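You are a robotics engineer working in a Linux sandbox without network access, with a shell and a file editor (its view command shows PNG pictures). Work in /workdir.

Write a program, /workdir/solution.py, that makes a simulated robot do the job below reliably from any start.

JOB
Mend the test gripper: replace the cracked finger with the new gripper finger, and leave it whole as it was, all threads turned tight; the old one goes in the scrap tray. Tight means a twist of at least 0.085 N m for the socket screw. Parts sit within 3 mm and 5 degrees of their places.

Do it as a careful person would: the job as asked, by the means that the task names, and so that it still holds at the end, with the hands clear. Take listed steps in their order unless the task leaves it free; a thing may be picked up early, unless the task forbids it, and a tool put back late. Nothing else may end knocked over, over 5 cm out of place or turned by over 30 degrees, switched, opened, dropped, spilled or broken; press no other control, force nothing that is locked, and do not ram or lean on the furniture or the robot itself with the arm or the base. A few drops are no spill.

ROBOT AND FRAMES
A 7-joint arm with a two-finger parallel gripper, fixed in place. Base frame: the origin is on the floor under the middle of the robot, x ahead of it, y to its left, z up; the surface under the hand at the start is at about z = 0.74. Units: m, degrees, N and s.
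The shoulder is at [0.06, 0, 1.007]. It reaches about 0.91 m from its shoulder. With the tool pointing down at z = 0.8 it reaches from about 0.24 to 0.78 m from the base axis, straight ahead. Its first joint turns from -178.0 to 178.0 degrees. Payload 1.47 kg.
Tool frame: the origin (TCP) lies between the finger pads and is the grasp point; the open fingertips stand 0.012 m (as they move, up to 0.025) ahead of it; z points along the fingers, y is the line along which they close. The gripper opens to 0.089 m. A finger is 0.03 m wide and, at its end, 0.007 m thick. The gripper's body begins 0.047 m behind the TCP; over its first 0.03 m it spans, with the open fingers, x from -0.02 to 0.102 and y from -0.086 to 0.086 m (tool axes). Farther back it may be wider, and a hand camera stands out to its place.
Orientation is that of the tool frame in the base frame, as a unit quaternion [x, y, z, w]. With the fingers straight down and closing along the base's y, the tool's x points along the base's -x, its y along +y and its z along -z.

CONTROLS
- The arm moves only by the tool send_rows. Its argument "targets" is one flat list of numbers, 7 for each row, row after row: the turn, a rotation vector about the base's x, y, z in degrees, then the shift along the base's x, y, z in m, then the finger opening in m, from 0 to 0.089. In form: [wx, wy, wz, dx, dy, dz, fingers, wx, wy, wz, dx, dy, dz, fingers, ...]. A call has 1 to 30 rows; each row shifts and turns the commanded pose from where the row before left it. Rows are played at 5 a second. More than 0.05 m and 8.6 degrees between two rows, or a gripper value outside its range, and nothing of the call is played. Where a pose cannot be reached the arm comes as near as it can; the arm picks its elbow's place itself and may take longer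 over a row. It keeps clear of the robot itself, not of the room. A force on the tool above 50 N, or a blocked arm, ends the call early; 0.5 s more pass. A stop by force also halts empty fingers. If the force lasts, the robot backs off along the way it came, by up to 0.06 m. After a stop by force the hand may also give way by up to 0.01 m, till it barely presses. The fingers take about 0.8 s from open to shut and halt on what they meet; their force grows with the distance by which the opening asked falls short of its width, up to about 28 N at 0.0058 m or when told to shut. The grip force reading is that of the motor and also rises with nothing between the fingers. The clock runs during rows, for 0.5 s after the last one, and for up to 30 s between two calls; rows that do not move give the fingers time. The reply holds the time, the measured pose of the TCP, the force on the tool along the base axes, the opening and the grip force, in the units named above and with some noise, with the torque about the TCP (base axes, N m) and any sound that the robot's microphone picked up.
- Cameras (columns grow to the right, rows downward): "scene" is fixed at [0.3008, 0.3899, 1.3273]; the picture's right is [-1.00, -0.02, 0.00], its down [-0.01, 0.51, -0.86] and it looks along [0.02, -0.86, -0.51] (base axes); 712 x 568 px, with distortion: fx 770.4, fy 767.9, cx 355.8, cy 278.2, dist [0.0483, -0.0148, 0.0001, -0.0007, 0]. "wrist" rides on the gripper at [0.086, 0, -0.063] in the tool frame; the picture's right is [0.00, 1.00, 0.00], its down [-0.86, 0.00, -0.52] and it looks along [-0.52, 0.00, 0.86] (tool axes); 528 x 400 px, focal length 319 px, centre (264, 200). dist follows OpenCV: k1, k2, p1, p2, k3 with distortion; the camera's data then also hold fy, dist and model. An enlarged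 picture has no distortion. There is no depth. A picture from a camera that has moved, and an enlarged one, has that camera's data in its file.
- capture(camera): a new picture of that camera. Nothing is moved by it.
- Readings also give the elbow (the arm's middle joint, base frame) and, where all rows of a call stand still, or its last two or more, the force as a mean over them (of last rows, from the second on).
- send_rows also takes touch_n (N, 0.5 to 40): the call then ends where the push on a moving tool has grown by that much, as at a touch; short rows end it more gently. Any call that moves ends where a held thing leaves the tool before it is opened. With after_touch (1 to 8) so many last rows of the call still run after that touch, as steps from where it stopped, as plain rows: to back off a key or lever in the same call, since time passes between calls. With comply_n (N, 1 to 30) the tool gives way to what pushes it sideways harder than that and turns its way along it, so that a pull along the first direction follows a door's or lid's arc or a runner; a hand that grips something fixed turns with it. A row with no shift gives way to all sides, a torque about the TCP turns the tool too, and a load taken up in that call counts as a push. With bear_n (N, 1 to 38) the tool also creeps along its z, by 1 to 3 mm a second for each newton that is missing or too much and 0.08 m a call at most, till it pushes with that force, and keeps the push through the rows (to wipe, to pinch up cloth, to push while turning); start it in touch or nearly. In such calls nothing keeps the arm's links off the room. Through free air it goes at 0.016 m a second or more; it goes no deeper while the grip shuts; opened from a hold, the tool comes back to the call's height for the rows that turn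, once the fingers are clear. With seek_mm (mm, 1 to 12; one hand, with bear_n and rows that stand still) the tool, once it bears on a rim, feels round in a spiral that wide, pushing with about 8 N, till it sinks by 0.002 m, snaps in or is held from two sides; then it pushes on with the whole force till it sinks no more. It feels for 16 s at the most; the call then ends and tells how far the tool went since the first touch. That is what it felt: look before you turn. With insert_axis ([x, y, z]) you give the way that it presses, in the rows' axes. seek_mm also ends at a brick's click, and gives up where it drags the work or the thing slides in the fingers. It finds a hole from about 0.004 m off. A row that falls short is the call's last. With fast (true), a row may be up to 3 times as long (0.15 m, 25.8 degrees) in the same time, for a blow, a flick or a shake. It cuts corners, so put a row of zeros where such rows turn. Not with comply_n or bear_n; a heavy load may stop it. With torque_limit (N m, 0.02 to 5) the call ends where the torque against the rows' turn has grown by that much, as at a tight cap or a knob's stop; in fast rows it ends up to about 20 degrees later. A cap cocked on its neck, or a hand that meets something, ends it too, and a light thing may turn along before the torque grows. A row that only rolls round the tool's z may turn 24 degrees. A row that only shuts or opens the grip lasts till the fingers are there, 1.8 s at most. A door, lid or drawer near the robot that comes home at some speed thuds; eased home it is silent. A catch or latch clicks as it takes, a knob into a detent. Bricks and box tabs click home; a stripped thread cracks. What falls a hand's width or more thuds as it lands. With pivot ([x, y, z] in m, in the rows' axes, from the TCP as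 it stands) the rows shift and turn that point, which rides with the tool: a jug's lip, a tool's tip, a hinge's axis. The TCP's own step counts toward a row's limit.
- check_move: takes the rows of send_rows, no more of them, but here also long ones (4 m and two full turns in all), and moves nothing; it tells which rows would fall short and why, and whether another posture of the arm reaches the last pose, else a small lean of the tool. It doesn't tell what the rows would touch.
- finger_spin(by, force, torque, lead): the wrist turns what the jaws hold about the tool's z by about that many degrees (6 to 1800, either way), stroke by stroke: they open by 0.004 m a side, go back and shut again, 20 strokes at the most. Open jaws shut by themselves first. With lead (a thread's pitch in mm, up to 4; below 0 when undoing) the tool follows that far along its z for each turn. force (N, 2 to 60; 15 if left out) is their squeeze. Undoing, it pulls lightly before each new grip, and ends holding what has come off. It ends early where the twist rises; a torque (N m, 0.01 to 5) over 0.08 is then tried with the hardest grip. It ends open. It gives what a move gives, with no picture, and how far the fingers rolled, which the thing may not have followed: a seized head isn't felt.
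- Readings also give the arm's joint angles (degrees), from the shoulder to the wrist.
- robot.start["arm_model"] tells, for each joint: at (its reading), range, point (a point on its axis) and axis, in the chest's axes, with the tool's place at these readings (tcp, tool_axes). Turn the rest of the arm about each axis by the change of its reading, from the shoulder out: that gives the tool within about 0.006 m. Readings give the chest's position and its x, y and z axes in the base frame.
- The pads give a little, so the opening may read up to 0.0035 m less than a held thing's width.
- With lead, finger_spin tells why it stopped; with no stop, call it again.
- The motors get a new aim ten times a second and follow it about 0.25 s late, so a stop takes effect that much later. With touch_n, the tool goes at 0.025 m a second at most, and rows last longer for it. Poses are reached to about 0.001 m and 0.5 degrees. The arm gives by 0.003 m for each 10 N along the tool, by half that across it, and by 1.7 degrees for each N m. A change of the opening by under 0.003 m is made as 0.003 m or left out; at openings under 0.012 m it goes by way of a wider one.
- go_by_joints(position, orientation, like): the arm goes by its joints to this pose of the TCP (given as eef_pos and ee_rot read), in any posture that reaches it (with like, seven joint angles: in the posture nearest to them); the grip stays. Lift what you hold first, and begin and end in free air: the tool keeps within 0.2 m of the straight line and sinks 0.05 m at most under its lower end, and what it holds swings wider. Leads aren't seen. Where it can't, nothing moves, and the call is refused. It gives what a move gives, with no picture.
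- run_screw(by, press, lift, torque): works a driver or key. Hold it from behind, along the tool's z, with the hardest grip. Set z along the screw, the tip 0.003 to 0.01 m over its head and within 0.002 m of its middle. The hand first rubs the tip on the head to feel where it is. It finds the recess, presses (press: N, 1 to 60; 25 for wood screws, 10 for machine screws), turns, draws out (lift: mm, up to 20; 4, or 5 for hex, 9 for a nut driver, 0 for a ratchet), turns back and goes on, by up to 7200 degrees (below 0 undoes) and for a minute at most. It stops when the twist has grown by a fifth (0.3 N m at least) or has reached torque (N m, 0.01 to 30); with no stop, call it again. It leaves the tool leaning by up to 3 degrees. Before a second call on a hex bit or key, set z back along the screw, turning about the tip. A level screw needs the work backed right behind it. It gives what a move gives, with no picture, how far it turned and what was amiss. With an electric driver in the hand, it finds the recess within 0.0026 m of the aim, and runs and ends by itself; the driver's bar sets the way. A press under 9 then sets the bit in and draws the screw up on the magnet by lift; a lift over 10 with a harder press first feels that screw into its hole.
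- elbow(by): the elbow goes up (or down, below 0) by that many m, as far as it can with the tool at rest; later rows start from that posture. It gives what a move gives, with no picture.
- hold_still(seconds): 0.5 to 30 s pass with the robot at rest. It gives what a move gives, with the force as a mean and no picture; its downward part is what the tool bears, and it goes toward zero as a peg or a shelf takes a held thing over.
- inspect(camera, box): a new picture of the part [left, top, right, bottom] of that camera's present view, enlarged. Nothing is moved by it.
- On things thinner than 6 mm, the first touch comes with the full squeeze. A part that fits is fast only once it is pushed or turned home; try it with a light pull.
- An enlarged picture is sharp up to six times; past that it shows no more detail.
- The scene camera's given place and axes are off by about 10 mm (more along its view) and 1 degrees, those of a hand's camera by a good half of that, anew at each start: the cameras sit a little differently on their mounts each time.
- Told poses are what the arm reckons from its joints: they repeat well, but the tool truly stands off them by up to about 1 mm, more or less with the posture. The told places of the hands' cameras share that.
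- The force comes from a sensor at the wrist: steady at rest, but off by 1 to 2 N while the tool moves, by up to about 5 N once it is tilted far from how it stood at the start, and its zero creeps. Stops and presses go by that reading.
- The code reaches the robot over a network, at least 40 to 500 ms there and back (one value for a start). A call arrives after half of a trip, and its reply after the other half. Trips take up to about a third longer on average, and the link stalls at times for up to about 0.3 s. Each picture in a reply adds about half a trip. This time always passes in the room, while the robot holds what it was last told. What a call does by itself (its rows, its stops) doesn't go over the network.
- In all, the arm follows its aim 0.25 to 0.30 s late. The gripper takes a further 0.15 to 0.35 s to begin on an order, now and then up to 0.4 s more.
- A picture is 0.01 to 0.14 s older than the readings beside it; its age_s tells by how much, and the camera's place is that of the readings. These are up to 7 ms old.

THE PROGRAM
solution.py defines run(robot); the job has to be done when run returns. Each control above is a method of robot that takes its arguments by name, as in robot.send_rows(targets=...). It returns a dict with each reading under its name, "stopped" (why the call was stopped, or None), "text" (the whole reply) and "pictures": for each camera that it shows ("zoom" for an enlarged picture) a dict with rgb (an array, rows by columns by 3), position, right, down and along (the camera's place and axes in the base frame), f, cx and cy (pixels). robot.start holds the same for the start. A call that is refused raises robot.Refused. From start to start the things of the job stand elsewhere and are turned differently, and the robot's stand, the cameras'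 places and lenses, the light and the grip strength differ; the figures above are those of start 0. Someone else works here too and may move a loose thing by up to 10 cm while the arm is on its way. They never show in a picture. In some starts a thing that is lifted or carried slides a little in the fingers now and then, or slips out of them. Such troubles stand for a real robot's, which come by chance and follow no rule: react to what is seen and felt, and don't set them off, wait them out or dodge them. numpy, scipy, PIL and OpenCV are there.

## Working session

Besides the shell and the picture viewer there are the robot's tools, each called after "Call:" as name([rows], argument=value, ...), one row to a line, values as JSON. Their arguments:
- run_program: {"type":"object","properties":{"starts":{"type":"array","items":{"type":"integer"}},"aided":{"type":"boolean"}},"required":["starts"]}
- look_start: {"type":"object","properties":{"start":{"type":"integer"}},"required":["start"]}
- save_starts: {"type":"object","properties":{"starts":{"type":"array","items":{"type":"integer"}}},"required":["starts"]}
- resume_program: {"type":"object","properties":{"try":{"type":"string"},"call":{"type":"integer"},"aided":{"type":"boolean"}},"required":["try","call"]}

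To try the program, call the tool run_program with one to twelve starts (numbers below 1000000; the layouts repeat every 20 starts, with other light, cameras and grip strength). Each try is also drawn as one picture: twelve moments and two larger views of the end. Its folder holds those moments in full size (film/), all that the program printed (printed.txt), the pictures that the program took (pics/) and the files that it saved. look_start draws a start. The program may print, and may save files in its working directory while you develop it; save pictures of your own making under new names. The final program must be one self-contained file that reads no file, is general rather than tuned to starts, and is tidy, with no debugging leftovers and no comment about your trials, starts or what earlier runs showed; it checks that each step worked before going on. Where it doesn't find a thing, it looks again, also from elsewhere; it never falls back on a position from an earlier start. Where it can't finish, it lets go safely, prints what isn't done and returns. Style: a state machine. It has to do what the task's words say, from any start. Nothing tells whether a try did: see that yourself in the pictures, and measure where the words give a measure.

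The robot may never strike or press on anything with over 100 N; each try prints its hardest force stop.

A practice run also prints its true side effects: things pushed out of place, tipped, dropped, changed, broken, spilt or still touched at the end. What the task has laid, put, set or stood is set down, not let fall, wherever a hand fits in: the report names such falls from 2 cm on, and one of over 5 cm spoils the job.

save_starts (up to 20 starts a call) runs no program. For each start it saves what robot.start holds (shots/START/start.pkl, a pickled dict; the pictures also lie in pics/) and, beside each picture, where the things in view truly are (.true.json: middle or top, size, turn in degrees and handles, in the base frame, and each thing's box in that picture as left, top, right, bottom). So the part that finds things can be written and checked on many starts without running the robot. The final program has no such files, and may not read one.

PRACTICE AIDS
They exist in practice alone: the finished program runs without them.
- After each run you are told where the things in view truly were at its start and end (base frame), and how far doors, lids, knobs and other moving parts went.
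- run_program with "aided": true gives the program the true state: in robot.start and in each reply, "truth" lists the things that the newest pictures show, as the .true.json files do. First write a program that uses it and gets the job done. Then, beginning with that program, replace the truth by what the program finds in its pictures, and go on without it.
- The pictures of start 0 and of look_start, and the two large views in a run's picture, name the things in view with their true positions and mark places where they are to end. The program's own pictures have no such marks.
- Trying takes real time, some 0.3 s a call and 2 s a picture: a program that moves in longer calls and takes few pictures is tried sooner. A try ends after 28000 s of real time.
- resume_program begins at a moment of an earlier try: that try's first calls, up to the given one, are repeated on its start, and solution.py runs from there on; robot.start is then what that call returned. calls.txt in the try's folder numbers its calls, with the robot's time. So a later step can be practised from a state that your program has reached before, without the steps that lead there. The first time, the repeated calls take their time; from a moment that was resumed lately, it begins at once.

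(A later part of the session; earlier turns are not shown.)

```bash
cd /workdir; cat src/j_job.py | tail -n +271; cat dev/build.sh dev/tail.py dev/ed.py
```

```text
            self.see_held_screw()
        mouth = sure(self.mouth_for(screw, self.hold))
        self.travel(self.tool_for(mouth.shifted((HOVER + 0.011) * UP)))
        if not self.sink(mouth, TANG, 7 if upright else 19):
            self.arm.shift(0.012 * UP)
            if not upright:
                self.set_aside()
            raise Trouble(f"{screw.name} did not go into the new finger")
        self.confirm(self.new, (-0.02, 0, TANG), 0.13, measure=False)
        self.release(mouth.shifted(-TANG * UP))
        return self.plan

    def see_held_screw(self):
        """Measures the held screw. One camera cannot tell a slide from an offset, but an offset can only be small."""
        view = self.eye.look(self.held_pose().p, 0.04)
        seen = self.fit_held([view], self.slid([(x, 0, 0) for x in (0, -0.003, 0.003)]), (0.05, 20), 0.003)
        eye = self.arm.pose.local(view.pose.p)
        share = (np.clip(seen.p[0], self.hold.p[0] - 0.001, self.hold.p[0] + 0.001) - eye[0]) / (seen.p - eye)[0]
        self.hold = Pose((eye + share * (seen.p - eye)) * [1, 0, 1], self.hold.R)

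    # ---- the fingers

    def take_old(self):
        self.glance()
        self.take(self.old, finger_grip(self.seat), FINGER_WIDTH)
        self.lift(0.015)
        return self.plan

    def tray_pose(self, hold):
        """A pose of the cracked finger in the tray that a hold reaches, or None."""
        fits = self.fitting(FINGER_WIDTH + PLAY, self.tray)
        yaw = self.frame.yaw + wrap(self.tray.pose.yaw - self.frame.yaw, 180)
        poses = [self.old.lying(self.tray.pose(0, 0, 0.003), yaw + flip, roll) for roll in (0, 90, 180, 270) for flip in (0, 180)]
        poses.sort(key=lambda pose: abs(wrap((pose * hold.inverse()).yaw - self.frame.yaw)))
        return first(poses, lambda pose: abs((pose * hold.inverse()).R[2, 1]) < 0.3
                     and fits(*(pose.shifted(z * UP) * hold.inverse() for z in (0, 0.05))))

    def scrap_old(self):
        self.travel(self.tool_for(sure(self.tray_pose(self.hold)).shifted(0.045 * UP)))
        self.confirm(self.tray, (0, 0, 0.02), 0.25)
        self.lay(sure(self.tray_pose(self.hold)))
        return self.plan

    @staticmethod
    def handy(fits, finger):
        """Whether the new finger, lying so, can be given its screws and be picked up for fitting."""
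        grips = [finger_grip(finger), finger_grip(finger).shifted(0.06 * UP), *(screw_grip(finger, x) for x in HOLES)]
        return standing(finger, 5) and fits(*grips)

    def turn_new(self):
        """Lays the new finger where it is handy."""
        grip, _, _ = sure(next(self.access(self.new)(finger_grips(self.new.pose)), None))
        self.travel(grip.shifted(0.05 * UP))
        self.confirm(self.new, (-0.03, 0, TANG), 0.17)
        self.lay_anew(self.new, finger_grips(self.new.pose), partial(self.handy, self.fitting(FINGER_WIDTH + PLAY, self.new)))
        return self.plan

    def take_new(self):
        self.glance()
        self.travel(finger_grip(self.new.pose).shifted(0.06 * UP))
        self.confirm(self.new, (-0.03, 0, TANG), 0.17)
        self.take(self.new, finger_grip(self.new.pose), FINGER_WIDTH)
        self.lift(0.015)
        return self.plan

    def fit_new(self):
        self.new.shape = finger_shape("blue", HOLES, hang=FREE)
        self.travel(self.tool_for(Pose(self.seat(-0.01, -0.05, 0.02), self.seat.R)))
        views = [self.eye.look(), self.eye.look(self.held_pose().p, 0.09)]
        hold = self.fit_held(views, self.slid(FINGER_SLIDES), (0.05, 0.05), 0.003)
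        if np.abs(hold(self.new.corners) - self.hold(self.new.corners)).max() > 0.0025:
            self.hold = Pose(hold.p * [1, 0, 1], hold.R)
        above = Pose(self.seat(-0.001, 0, 0), self.seat.R)
        self.travel(self.tool_for(above.shifted((FREE + HOVER) * UP)))
        self.settle(above.shifted((FREE + HOVER) * UP))
        self.arm.shift(-(FREE + HOVER + 0.006) * UP, step=0.003, touch=3)
        if self.held_pose().p[2] > self.seat.p[2] + 0.012:
            self.arm.shift(0.01 * UP)
            raise Trouble("the new finger did not go into its channel")
        self.press_home()
        return self.plan

    def press_home(self):
        """Works the held new finger down into its channel and up to the end stop, and lets go."""
        if self.held_pose().p[2] > self.seat.p[2] + 0.0015:
            wiggle = [(0, 1), (0, -1), (0, -1), (-1, 0), (0, 1), (0, 1), (0, -1), (1, 0), (0, 0)]
            self.arm.play([(np.zeros(3), self.seat.R[:, :2] @ step * 0.0006) for step in wiggle for _ in range(2)],
                          bear_n=5, insert_axis=[0, 0, -1])
        self.arm.shift(0.003 * self.seat.R[:, 0], step=0.001, touch=3)
        self.new.shape = finger_shape("blue", self.screws_that_are("new finger"))
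        self.release(self.seat)

    # ---- checking what has been set down, and fetching what has fallen

    def check_thing(self):
        """Finds a thing that has left the hand, and names its place."""
        thing = self.first_that_is("unknown")
        self.locate(thing)
        name_place = {self.key: self.key_place, self.old: self.old_place, self.new: self.new_place}
        thing.place = name_place.get(thing, self.screw_place)(thing)
        return self.plan

    def key_place(self, key):
        rest = self.key_at_rest()
        if standing(key.pose, 8) and np.linalg.norm(key.pose.p - rest.p) < 0.008 and abs(wrap(key.pose.yaw - rest.yaw, 180)) < 15:
            return "block"
        return "astray"

    def old_place(self, old):
        return "tray" if np.all(np.abs(self.tray.pose.local(old.pose(old.corners))) < (0.076, 0.051, 0.036)) else "astray"

    def new_place(self, new):
        """A finger that has been handled may have lost its screws, so those are checked next."""
        new.shape = finger_shape("blue")
        for x in self.screws_that_are("new finger"):
            self.screws[x].pose = new.pose * Pose.flat([x, 0, 0], 0)
            self.screws[x].lose()
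        if np.abs(new.pose(new.corners) - self.seat(new.corners)).max() < 0.0025 and standing(new.pose, 4):
            new.pose = self.seat
            return "channel"
        if standing(new.pose, 4) and new.pose.p[2] < BENCH + 0.0025:
            new.pose = Pose.flat([*new.pose.p[:2], BENCH], new.pose.yaw)
            return "bench"
        return "astray"

    def screw_place(self, screw):
        def inside(finger):
            head = finger.pose.local(screw.pose(0, 0, SCREW_LENGTH - HEAD / 2))
            return finger.pose.R[:, 2] @ screw.pose.R[:, 2] > 0.9 and np.hypot(head[0] - x, head[1]) < 0.003

        x = self.hole_of(screw)
        if self.old.place == "channel" and inside(self.old):
            return "free"
        if not inside(self.new):
            return "astray"
        if self.new.place == "channel":
            return "started"
        screw.pose, self.new.shape = None, finger_shape("blue", self.screws_that_are("new finger") + [x])
        return "new finger"

    def empty_hand(self):
        """A screw that has slipped may still lie on top of the shut pads, so they open close over a free spot."""
        screw = self.first_that_is("slipped")
        way_up, fits = self.way_up(screw), self.fitting(HEAD_WIDTH + SNUG, screw)
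        spots = self.free_spots(screw, way_up)
        spots.sort(key=lambda spot: not way_up(screw.lying(*spot[:2], -spot[2])))
        tool = sure(first((holding(point, (0, 0, FINGERTIP), yaw + side) for point, yaw, _ in spots for side in (90, -90)), fits))
        self.travel(tool.shifted(0.015 * UP))
        self.arm.shift(-0.02 * UP, step=0.003, touch=3)
        self.arm.shift(0.002 * UP)
        self.arm.open(HEAD_WIDTH + 0.003)
        self.robot.hold_still(seconds=1.0)
        self.arm.open(HEAD_WIDTH + SNUG)
        self.arm.shift(0.03 * UP)
        screw.lose(tool.p)
        return self.plan

    def way_up(self, thing):
        """Gives a function that finds for a stray thing's pose a grip from which it can go on to its place, or None."""
        grips, goal = {self.old: (finger_grips, self.tray_pose), self.key: (raising_key_grips, self.stow_pose)}.get(
            thing, (raising_screw_grips, partial(self.mouth_for, thing)))
        access = self.access(thing)
        return lambda pose: first(access(grips(pose)), lambda grip: goal(grip[0].inverse() * pose))

    def fetch_new(self):
        """Presses the new finger home if it is nearly in its channel, else lays it on the bench, more nearly upright."""
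        new, fits = self.new, self.fitting(FINGER_WIDTH + PLAY, self.new)
        if np.linalg.norm(new.pose.p - self.seat.p) < 0.007 and np.linalg.norm(turn_between(new.pose.R, self.seat.R)) < 15:
            self.take(new, finger_grip(self.seat).shifted(0.003 * UP), FINGER_WIDTH)
            self.press_home()
        elif standing(new.pose, 135):
            self.lay_anew(new, finger_grips(new.pose), partial(self.handy, fits))
        else:
            self.lay_anew(new, finger_grips(new.pose), lambda rest: standing(rest, 135) and fits(finger_grip(rest)))
        return self.plan

    def fetch_stray(self):
        """Picks up a thing that lies astray. If no grip on it is of use, it is first laid so that there is one."""
        thing = self.first_that_is("astray")
        if thing is not self.old and not standing(thing.pose, 45):
            thing.pose = levelled(thing.pose)
        way_up = self.way_up(thing)
        grip = way_up(thing.pose) if thing.fumbles < 2 else None
        if grip:
            self.take(thing, *grip)
            self.lift(0.015)
        else:
            thing.pose = thing.pose if thing is self.old else levelled(thing.pose)
            grips = {self.old: finger_grips, self.key: moving_key_grips}.get(thing, moving_screw_grips)
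            self.lay_anew(thing, grips(thing.pose), way_up)
        return self.plan

    def lay_anew(self, thing, grips, good):
        """Moves a thing to a free spot where it lies `good`. Each fumble passes over some of the grips."""
        grips, spots = list(self.access(thing)(grips)), self.free_spots(thing, good)
        skip = 3 * thing.fumbles % max(1, len(grips))
        for grip in grips[skip:] + grips[:skip]:
            poses = self.laying(thing, grip[0].inverse() * thing.pose, grip[1], spots)
            if poses:
                self.take(thing, *grip)
                self.lift(0.015)
                return self.lay(*poses)
        raise Trouble(f"the hand cannot get at {thing.name}")

    def set_aside(self):
        """Lays the held thing on a free spot."""
        self.lay(*sure(self.laying(self.held, self.hold, self.arm.held_width, self.free_spots(self.held))))

    # ---- the end

    def finish(self):
        for x, rise in self.measure_screws().items():
            if rise > 0.0012:
                self.screws[x].place = "started"
                raise Trouble(f"{self.screws[x].name} is not down on its seat")

    def clear_hand(self):
        """Sets down whatever the hand still holds, and raises it."""
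        try:
            if self.held:
                self.set_aside()
            self.arm.shift(0.03 * UP)
            if self.frame:
                self.travel(Pose(self.frame(-0.08, 0, 0.28), tool_down(self.frame.yaw)))
        except (Trouble, self.robot.Refused) as trouble:
            print(f"clear_hand: {trouble}")
            if self.held and not isinstance(trouble, Dropped):
                self.arm.shift(-0.2 * UP, step=0.005, touch=3)
                self.release(self.held_pose())


def run(robot):
    Job(robot).run()
#!/bin/bash
# build.sh [final]
cd /workdir
python3 - "$1" <<'P'
import glob,sys
s='\n\n'.join(open(f).read().strip('\n')+'\n' for f in sorted(glob.glob('src/*.py')))
if sys.argv[1]!='final': s+=open('dev/tail.py').read()
open('solution.py','w').write(s); compile(s,'solution.py','exec'); print(len(s.split('\n')),'lines')
P


# ================================================================ dev only
import json, pickle, traceback
DEV = dict(n=0, tag='', T={}, looks=[], fits=[], t=0.0)
NOTE = open('notes.txt', 'w')
def note(*a):
    NOTE.write(f"[{DEV['n']} t{DEV['t']:.0f}] " + ' '.join(str(x) for x in a) + '\n'); NOTE.flush()
def mm(v): return np.round(np.asarray(v) * 1000, 1).tolist()
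class Logged:
    def __init__(s, robot):
        s._r = robot; s.start = robot.start; s.Refused = robot.Refused; s.f = open('log.jsonl', 'w')
    def __getattr__(s, name):
        fn = getattr(s._r, name)
        def call(**k):
            r = fn(**k); DEV['n'] += 1; DEV['t'] = r.get('t', DEV['t']); T = {}
            for t in r.get('truth', []) or []: T.setdefault(t['name'], []).append(t)
            DEV['T'].update(T); DEV['last'] = r
            d = {a: b for a, b in r.items() if a != 'pictures'}
            s.f.write(json.dumps({'n': DEV['n'], 'tag': DEV['tag'], 'call': name, 'args': k, 'reply': d}, default=lambda x: np.asarray(x).tolist()) + '\n'); s.f.flush()
            for l in r.get('text', '').split('\n'):
                if 'heard' in l: note('  ', l[:80])
            return r
        return call
_look = Eye.look
def look(self, at=None, width=None):
    v = _look(self, at, width); v.n = DEV['n']; p = list(DEV['last']['pictures'].values())[0]
    DEV['looks'].append(dict(n=v.n, tag=DEV['tag'], cam={k: x for k, x in p.items() if k != 'rgb'}, cal=self.error.copy(), tool=(self.arm.pose.p, self.arm.pose.R), gap=self.arm.gap, truth=DEV['last'].get('truth'),
                             hold=(JOB.held.name, JOB.hold.p, JOB.hold.R) if JOB.held else None, frame=(JOB.frame.p, JOB.frame.R) if JOB.frame else None))
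    return v
Eye.look = look
_fit = fit_shape
def fit_shape(views, parts, *a):
    pose, share = _fit(views, parts, *a)
    if not DEV.get('quiet'): keep(views, parts, pose, share)
    return pose, share
def keep(views, parts, pose, share):
    DEV['fits'].append(dict(n=DEV['n'], tag=DEV['tag'], share=share, pose=(pose.p, pose.R), px=[(v.n, np.concatenate([v.project(pose(p[v.shows(pose(p))])) for _, p, _ in outline(v, pose, parts)] + [np.zeros((0, 2))]).astype(np.float16)) for v in views]))
    DEV['share'] = share
_best = fit_best
def fit_best(views, parts, *a):
    DEV['quiet'] = True; pose, share = _best(views, parts, *a); DEV['quiet'] = False
    keep(views, parts, pose, share); return pose, share
_free = fit_freely
def fit_freely(views, parts, *a):
    DEV['quiet'] = True; pose, share = _free(views, parts, *a); DEV['quiet'] = False
    keep(views, parts, pose, share); return pose, share
_search = search
def search(views, marks, *a, **k):
    pose, score = _search(views, marks, *a, **k); DEV['score'] = score
    if DEV['tag'] != 'check_thing' and len(views) > 1 or marks is GRIPPER_MARKS: note('  search', marks[0][0], round(score, 2))
    return pose, score
_mount = fit_mount
def fit_mount(*a):
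    r = _mount(*a); note('  cal', mm(r[0]), 'worst', mm(r[2]), 'z', mm(r[1].p[2])); return r
def spy(cls, name, after=None):
    fn = getattr(cls, name)
    def call(self, *a, **k):
        r = fn(self, *a, **k)
        try: note('  ', name, after(self, r, *a) if after else '')
        except Exception as e: note('  ', name, 'spy failed', repr(e))
        return r
    setattr(cls, name, call)
def state(name):
    fn = getattr(Job, name)
    def call(self):
        DEV['tag'] = name
        if name != 'plan': note(name.upper())
        try: return fn(self)
        except Exception as e: note('!!', type(e).__name__, e, f"q{DEV.get('share', 0):.2f} s{DEV.get('score', 0):.2f}"); raise
    call.__name__ = name; setattr(Job, name, call)
lean = lambda R: np.round(np.degrees(R[:2, 2]), 1).tolist()
def true_hold(job):
    n = {'the hex key': 'hex key', 'the new finger': 'gripper finger', 'the cracked finger': 'cracked finger'}.get(job.held.name, 'socket screw')
    if n not in DEV['T']: return ''
    c = min((np.array(t['centre']) for t in DEV['T'][n]), key=lambda c: np.linalg.norm(c - job.arm.pose.p))
    return f'true centre {mm(job.arm.pose.local(c))}'
def true_of(job, thing):
    n = {'the hex key': 'hex key', 'the new finger': 'gripper finger', 'the cracked finger': 'cracked finger'}.get(thing.name, 'socket screw')
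    mid = thing.pose((thing.corners.min(0) + thing.corners.max(0)) / 2)
    if n not in DEV['T']: return f'mid {mm(job.frame.local(mid))}'
    t = min(DEV['T'][n], key=lambda t: np.linalg.norm(t['centre'] - mid))
    return f"mid {mm(job.frame.local(mid))} true {mm(job.frame.local(t['centre']))} tilt {t.get('tilt')}"
spy(Workplace, 'fit_held', lambda s, r, *a: f"{mm(r.p)} was {mm(s.hold.p)} lean {lean(r.R)} q{DEV['share']:.2f} {true_hold(s)}")
spy(Driver, 'aim', lambda s, r, *a: f"{mm(s.work.frame.local(s.top))} q{DEV['share']:.2f}")
spy(Workplace, 'probe', lambda s, r, *a: mm(r))
spy(Workplace, 'gauge_key', lambda s, r, *a: mm(s.hold.p))
spy(Workplace, 'take', lambda s, r, t, *a: f"{t.name} hold {mm(s.hold.p)} {lean(s.hold.R)} pitch {np.degrees(np.arccos(-s.arm.pose.R[2, 2])):.0f} {true_hold(s)}")
spy(Workplace, 'spot', lambda s, r, t: f"{t.name} {mm(s.frame.local(r[0](t.fall.middle)))} y{wrap(r[0].yaw - s.frame.yaw):.0f} n{len(r)}")
spy(Workplace, 'locate', lambda s, r, t: f"{t.name} {true_of(s, t)} up {np.round(t.pose.R[2], 2).tolist()} y{wrap(t.pose.yaw - s.frame.yaw):.1f} q{DEV['share']:.2f}")
spy(Workplace, 'lay', lambda s, r, p, *a: f"{mm(s.frame.local(p.p))} y{wrap(p.yaw - s.frame.yaw):.0f}")
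for n in ('key_place', 'old_place', 'new_place', 'screw_place'): spy(Job, n, lambda s, r, *a: r)
spy(Workplace, 'confirm', lambda s, r, t, *a: f"{t.name} {mm(s.frame.local(t.pose.p))} y{wrap(t.pose.yaw - s.frame.yaw):.1f} q{DEV['share']:.2f}")
spy(Workplace, 'find', lambda s, r, t, *a: f"{t.name} {mm(s.frame.local(t.pose.p))} y{wrap(t.pose.yaw - s.frame.yaw):.1f} q{[round(f['share'], 2) for f in DEV['fits'][-2:]]}")
spy(Job, 'measure_screws', lambda s, r: f"{[mm(s.frame.local(s.screws[x].pose.p) - [x, 0, 0.023]) for x in r]}  yaw {s.frame.yaw:.2f}")
spy(Workplace, 'see_standing_key', lambda s, r, *a: f"lean {lean(r.R)} s{DEV['score']:.2f} q{DEV['share']:.2f} true tilt {DEV['T'].get('hex key', [{}])[0].get('tilt')}")
spy(Driver, 'swing', lambda s, r, *a: f"{a[0]:.0f} stiff {r} tip {mm((s.work.held_pose().p - s.top) @ s.work.frame.R)} F{s.arm.force.tolist()}")
spy(Driver, 'stroke', lambda s, r, *a: f"stiff {r} turned {s.turned:.0f} tip {mm(s.work.held_pose().p - s.socket())} F{s.arm.force.tolist()} T{s.arm.torque[2]}")
spy(Driver, 'do_up', lambda s, r: f"T{s.arm.torque[2]}")
for name in 'find_gripper calibrate survey plan take_key undo tighten unwind stow_key take_screw insert_screw take_old scrap_old turn_new take_new fit_new check_thing fetch_stray fetch_new empty_hand finish clear_hand'.split(): state(name)
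def run(robot):
    global JOB
    JOB = Job(Logged(robot))
    try: JOB.run()
    except Exception: print(traceback.format_exc()[-330:])
    finally: pickle.dump({k: DEV[k] for k in ('looks', 'fits')}, open('meta.pkl', 'wb')); print('t', DEV['t'], 'calls', DEV['n'])
def sub(p,a,b,n=1):
    s=open(p).read(); assert s.count(a)>=1,(p,a); s=s.replace(a,b) if n==0 else s.replace(a,b,n); open(p,'w').write(s)
def between(p,a,b,new):
    s=open(p).read(); i=s.index(a); j=s.index(b,i) if b else len(s); open(p,'w').write(s[:i]+new+s[j:])
def append(p,new): open(p,'a').write(new)
A,B,D,E,F,G,H,I,J=('/workdir/src/'+x+'.py' for x in('a_head','b_base','d_fit','e_shapes','f_find','g_arm','h_place','i_key','j_job'))
```

```bash
cd /workdir; cat src/c_cal.py src/d_fit.py src/f_find.py
```

```text
# ---------------------------------------------------------------- the hand camera's mount

PATCH_STEP = 0.0003


def lettering_patch(view, frame, half):
    grid = level_grid(frame, half, PATCH_STEP)
    return blur(grey(view.sample(grid)), 1.5), grid


def fit_mount(views, guess):
    """Finds the hand camera's mounting error from several views of the lettering on the gripper's body.

    Gives the error, the lettering's frame and the worst misfit in m.
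    """
    error, frame = np.zeros(6), guess
    marks = np.array([[x, y, 0.0] for x in (-0.003, 0.003) for y in (-0.025, 0.025)])
    for _ in range(3):
        for view in views:
            view.pose = view.told.nudged(error)
        patch, grid = lettering_patch(views[0], frame, (0.022, 0.046))
        ink = cv2.boxFilter(np.clip(patch - blur(patch, 8), 0, None), -1, (26, 190))[110:-110, 40:-40]
        frame = Pose(grid[110:-110, 40:-40].reshape(-1, 3)[ink.argmax()], frame.R)
        template, _ = lettering_patch(views[0], frame, (0.008, 0.034))
        in_template = marks[:, :2] / PATCH_STEP + (np.array(template.shape[::-1]) - 1) / 2
        seen = []
        for view in views:
            patch, grid = lettering_patch(view, frame, (0.024, 0.050))
            corner = cv2.minMaxLoc(cv2.matchTemplate(patch, template, cv2.TM_CCOEFF_NORMED))[3]
            warp = np.float32([[1, 0, corner[0]], [0, 1, corner[1]]])
            try:
                likeness, warp = cv2.findTransformECC(template, patch, warp, cv2.MOTION_AFFINE, (3, 60, 1e-6), None, 1)
            except cv2.error:
                continue
            if likeness > 0.8:
                found = (in_template @ warp[:, :2].T + warp[:, 2]) * PATCH_STEP
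                seen.append((view, view.project(grid[0, 0] + found @ frame.R[:, :2].T)))

        def misfit(x):
            spots = []
            for view, pixels in seen:
                view.pose = view.told.nudged(x[:6])
                spots.append(view.on_level(pixels, x[6])[:, :2])
            spread = np.array(spots) - np.mean(spots, 0)
            return np.r_[spread.ravel(), 0.3 * (x[6] - guess.p[2]), 0.003 * x[:6]] * 1000

        solved = least_squares(misfit, np.r_[error, frame.p[2]], x_scale=1e-3)
        error = solved.x[:6]
        frame = Pose([*frame.p[:2], solved.x[6]], frame.R)
    worst = np.abs(misfit(solved.x)[:-7]).max() / 1000 if len(seen) >= len(views) - 1 else 1.0
    return error, frame, worst

# ---------------------------------------------------------------- fitting shapes to pictures

def box(x, y, z):
    return np.stack(np.meshgrid(x, y, z, indexing="ij"), -1).reshape(-1, 3).astype(float)


def prism(radius, z, sides=24, at=(0.0, 0.0), start=0.0):
    angles = np.radians(start + np.arange(sides) * 360.0 / sides)
    return np.array([[at[0] + radius * np.cos(a), at[1] + radius * np.sin(a), c] for c in z for a in angles])


def rounded_box(half, radius, z):
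    angles = np.radians([0, 45, 90])
    corner = np.array([[np.cos(a) * np.cos(b), np.sin(a) * np.cos(b), np.sin(b)] for a in angles for b in angles])
    corner = np.array(half) - radius + radius * corner
    return np.concatenate([corner * signs for signs in box((-1, 1), (-1, 1), (-1, 1))]) + [0, 0, z]


def cue(rgb, look):
    """A measure that is high on things of that look; steel mirrors what is near, so any change counts for it."""
    r, g, b = np.moveaxis(np.log(rgb + 12), -1, 0)
    if look == "steel":
        return np.stack([2 * (r - g), b - g, (r + g + b) / 6], -1)
    return {"red": r - g, "blue": b - r, "dark": -(r + g + b) / 3}[look]


class Part:
    """A convex piece of a thing. Its outline is looked for if it has a look; unless flat, it hides what is behind."""

    def __init__(self, look, corners):
        self.look, self.corners = look, np.array(corners, float)
        self.walls = None
        if np.linalg.matrix_rank(self.corners - self.corners[0], 1e-6) == 3:
            self.walls = np.unique(ConvexHull(self.corners).equations.round(6), axis=0)

    def hides(self, points, eye):
        start = points @ self.walls[:, :3].T + self.walls[:, 3] + 0.0002
        rate = (eye - points) @ self.walls[:, :3].T
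        crossing = -start / np.where(np.abs(rate) < 1e-9, 1e-9, rate)
        return np.where(rate <= -1e-9, crossing, 0).max(1) < np.where(rate > -1e-9, crossing, 1).min(1)


def outline(view, pose, parts, spacing=4.0):
    """Points along a shape's outline in a view: for each part its look, its points and their outward normals."""
    eye, found = pose.local(view.pose.p), []
    for part in parts:
        if part.look is None:
            continue
        pixels = view.project(pose(part.corners)).astype(np.float32)
        order = cv2.convexHull(pixels, returnPoints=False).ravel()
        corners, sides = part.corners[order], np.roll(pixels[order], -1, 0) - pixels[order]
        lengths = np.linalg.norm(sides, axis=1) + 1e-6
        ends = np.cumsum(lengths)
        along = np.arange(spacing / 2, ends[-1], max(spacing, ends[-1] / 250))
        i = np.searchsorted(ends, along)
        share = (1 - (ends[i] - along) / lengths[i])[:, None]
        points = corners[i] * (1 - share) + np.roll(corners, -1, 0)[i] * share
        normals = np.column_stack([sides[i, 1], -sides[i, 0]]) / lengths[i, None]
        keep = np.ones(len(points), bool)
        for other in parts:
            if other is not part and other.walls is not None and len(points):
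                keep &= ~other.hides(points, eye)
        if keep.any():
            found.append((part.look, points[keep], normals[keep]))
    return found


def find_edges(view, look, pixels, normals, reach):
    """Looks for an edge along each normal; gives how far out it lies (pixels) and how strong it is."""
    offsets = np.arange(-round(2 * reach) - 6, round(2 * reach) + 7) / 2
    tangents = normals[:, ::-1] * [1, -1]
    profile = sum(sample(view.rgb, (pixels + t * tangents)[:, None] + offsets[:, None] * normals[:, None])
                  for t in (-2, -1, 0, 1, 2)) / 5
    measure = cue(profile, look)
    drop = (measure[:, :-6] + measure[:, 1:-5] - measure[:, 5:-1] - measure[:, 6:]) / 2
    drop = np.linalg.norm(drop, axis=-1) if drop.ndim == 3 else drop
    offsets = offsets[3:-3]
    summit = (drop >= np.roll(drop, 1, 1)) & (drop >= np.roll(drop, -1, 1)) & (np.abs(offsets) <= reach)
    best = (drop * summit * np.exp(-0.5 * (offsets / reach) ** 2)).argmax(1)
    rows = np.arange(len(best))
    steep = np.linalg.norm(profile[:, 5:-1] - profile[:, 1:-5], axis=-1) * (np.abs(offsets - offsets[best, None]) < 2)
    steep = np.clip(steep - 0.6 * steep.max(1, keepdims=True), 0, None) + 1e-9
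    return steep @ offsets / steep.sum(1), (drop * summit)[rows, best]


def fit_shape(views, parts, place, count, reach, prior=None, in_view=0.0):
    """Moves a shape onto the edges that the views show.

    place(x) gives its pose for `count` numbers that start at 0, and prior(x) may add misfits in m. The edges are
    looked for within `reach` (m) at first. Gives the pose and the share of the visible outline that lies on
    edges; if less of the outline than `in_view` is visible, that counts against it.
    """
    x = np.zeros(count)
    spans = [reach, reach]
    while spans[-1] > 0.0008:
        spans.append(spans[-1] * 0.6)
    for span in spans:
        pose, seen, whole = place(x), [], 0
        for view in views:
            for look, points, normals in outline(view, pose, parts):
                whole, visible = whole + len(points), view.shows(pose(points))
                if not visible.any():
                    continue
                points, normals = points[visible], normals[visible]
                pixel = np.median(view.pose.local(pose(points))[:, 2]) / view.f
                at = view.project(pose(points))
                out, strength = find_edges(view, look, at, normals, max(2.0, span / pixel))
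                weight = np.clip(strength / 0.08 - 0.3, 0, 1)
                seen.append((view, points, normals, (at * normals).sum(1) + out, weight, pixel))
        if not seen:
            return pose, 0.0

        def misfit(x):
            pose = place(x)
            return np.concatenate([((view.project(pose(points)) * normals).sum(1) - edge) * pixel
                                   for view, points, normals, edge, _, pixel in seen])

        def slopes(function):
            return np.column_stack([(function(x + d) - function(x)) / 1e-5 for d in np.eye(count) * 1e-5])

        weight = np.concatenate([s[4] for s in seen])
        off, slope = misfit(x), slopes(misfit)
        extra, extra_slope = (prior(x), slopes(prior)) if prior else (np.zeros(0), np.zeros((0, count)))
        change = np.zeros(count)
        for _ in range(6):
            w = weight / (1 + ((off + slope @ change) / (span / 4)) ** 2)
            normal = slope.T @ (slope * w[:, None]) + extra_slope.T @ extra_slope + 1e-5 * np.eye(count)
            change = -np.linalg.solve(normal, slope.T @ (w * off) + extra_slope.T @ extra)
        x = x + change
    size = np.linalg.norm(np.ptp(np.concatenate([part.corners for part in parts]), axis=0))
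    limit = np.concatenate([np.full(len(s[1]), max(0.0004, 0.006 * size, 1.2 * s[5])) for s in seen])
    return place(x), np.sum((np.abs(misfit(x)) < limit) & (weight > 0.3)) / max(len(limit), 60, in_view * whole)


def fit_best(views, parts, places, count, reach, prior=None):
    """fit_shape from several starts; gives the fit with most of its outline on edges."""
    return max((fit_shape(views, parts, place, count, reach, prior) for place in places), key=lambda fit: fit[1])


def fit_freely(views, parts, starts, rounds):
    """Fits a shape in all six directions from some poses, and then again and again from round about the best fits."""
    corners = np.concatenate([part.corners for part in parts])
    middle = Pose((corners.min(0) + corners.max(0)) / 2, np.eye(3))
    size, random = np.linalg.norm(np.ptp(corners, axis=0)), np.random.default_rng(0)
    stiffness = np.array([0.02, 0.02, 0.02, 0, 0, 0])

    def fit(start):
        return fit_shape(views, parts, lambda x: (start * middle).nudged(x) * middle.inverse(), 6, 0.002 + 0.03 * size,
                         lambda x: stiffness * x, 0.55)

    fits = sorted(map(fit, starts), key=lambda fit: -fit[1])
    for _ in range(rounds):
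        if fits[0][1] > 0.85:
            break
        hops = random.normal(0, [0.15] * 3 + [0.06 * size] * 3, (40, 6))
        starts = [(fits[i % min(5, len(fits))][0] * middle).nudged(hop) * middle.inverse() for i, hop in enumerate(hops)]
        fits = sorted(fits + [fit(start) for start in starts], key=lambda fit: -fit[1])
    return fits[0]


def run_end(evidence):
    """Index at which a run of positive evidence ends."""
    return int(np.cumsum(np.clip(evidence, -0.2, 0.2)).argmax())

# ---------------------------------------------------------------- searching pictures for things

def difference(view, earlier):
    """How much each pixel differs from all near it in an earlier view, leaving out changes of the light."""
    rows, columns = np.indices(view.rgb.shape[:2])
    now = np.log(blur(view.rgb, 0.8) + 12)
    then = np.log(blur(earlier.sample(view.on_level(np.dstack([columns, rows]), BENCH + 0.01)), 0.8) + 12)
    now -= cv2.medianBlur(np.uint8(np.clip((now - then) * 100 + 128, 0, 255)), 51).astype(np.float32) / 100 - 1.28
    near = np.ones((3, 3), np.uint8)
    return np.maximum(now - cv2.dilate(then, near), cv2.erode(then, near) - now).max(-1)


def colour_maps(view):
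    """For each kind of colour, a picture from -1 (not that colour) to 1; 0 where the hand is in the way."""
    r, g, b = np.moveaxis(np.log(blur(view.rgb, 0.8) + 12), -1, 0)
    greenness = g - (r + b) / 2
    bench = (greenness > 0.08) & (greenness < 0.2) & (g >= np.median(g) - 0.3)
    if bench.sum() < 500:
        bench = greenness >= np.percentile(greenness, 95)
    warm, cool, light = (m - np.median(m[bench]) for m in (r - g, b - g, g))
    maps = {"bench": np.minimum((0.065 - np.abs(warm)) / 0.025, (0.2 - np.abs(cool)) / 0.05),
            "red": (warm - 0.5) / 0.1,
            "blue": (b - r - 0.35) / 0.15,
            "dark": (-light - 0.3) / 0.15,
            "cream": np.minimum.reduce([(warm - 0.08) / 0.03, (0.35 - warm) / 0.05, (light + 0.3) / 0.15])}
    if view.earlier:
        maps["changed"] = np.minimum((difference(view, view.earlier) - 0.1) / 0.06, 0.5 - 1.5 * maps["bench"])
    seen = np.ones(g.shape, np.uint8)
    for part in view.screens:
        corners = part.corners[view.pose.local(part.corners)[:, 2] > 0.01]
        if len(corners) > 2:
            cv2.fillConvexPoly(seen, cv2.convexHull(np.int32(view.project(corners))), 0)
    seen = cv2.erode(seen, np.ones((9, 9), np.uint8))
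    return {name: np.float32(np.clip(m, -1, 1) * seen) for name, m in maps.items()}


def find_pattern(views, marks, around, half, step, yaws, allowed=None):
    """Searches level places within `half` of a point for a pattern; gives its frame on the bench and a score up to 1.

    Each mark is (colour, weight, x range, y range, height over the bench). allowed(points) may rule places out.
    """
    size = int(max(np.hypot(x, y) for _, _, xs, ys, _ in marks for x in xs for y in ys) / step) + 2
    grid = level_grid(Pose([around[0], around[1], BENCH], np.eye(3)), [half + size * step] * 2, step)
    maps, layers = [colour_maps(view) for view in views], {}
    for colour, z in {(mark[0], mark[4]) for mark in marks}:
        layer = sum(view.sample(grid + z * UP, blur(m[colour], 0.3 * step * view.f / (view.pose.p[2] - BENCH)))
                    for view, m in zip(views, maps))
        layers[colour, z] = np.clip(layer, -1, 1)
    places = grid[size:-size, size:-size]
    barred = ~allowed(places) if allowed else np.zeros(places.shape[:2], bool)
    best = (-1.0, Pose.flat(places[0, 0], 0))
    for yaw in yaws:
        kernels = {key: np.zeros((2 * size + 1,) * 2, np.float32) for key in layers}
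        for colour, weight, xs, ys, z in marks:
            corners = (box(xs, ys, [0])[[0, 1, 3, 2]] @ turn(UP, yaw).T)[:, :2] / step + size
            area = cv2.fillConvexPoly(np.zeros_like(kernels[colour, z]), np.int32(corners * 16), 1.0, shift=4)
            kernels[colour, z] += weight * area / area.sum()
        score = sum(cv2.matchTemplate(layers[key], kernels[key], cv2.TM_CCORR) for key in layers)
        score = np.where(barred, -1, blur(score, 1.0) / sum(abs(mark[1]) for mark in marks))
        if score.max() > best[0]:
            best = (float(score.max()), Pose.flat(places.reshape(-1, 3)[score.argmax()], yaw))
    return best[1], best[0]


def search(views, marks, around, half, step, period=360, allowed=None):
    """find_pattern over all headings, and then more finely near the best."""
    rough, _ = find_pattern(views, marks, around, half, step, np.arange(0, period, 10), allowed)
    return find_pattern(views, marks, rough.p, 2 * step, step / 3, rough.yaw + np.arange(-8, 9, 2))
```

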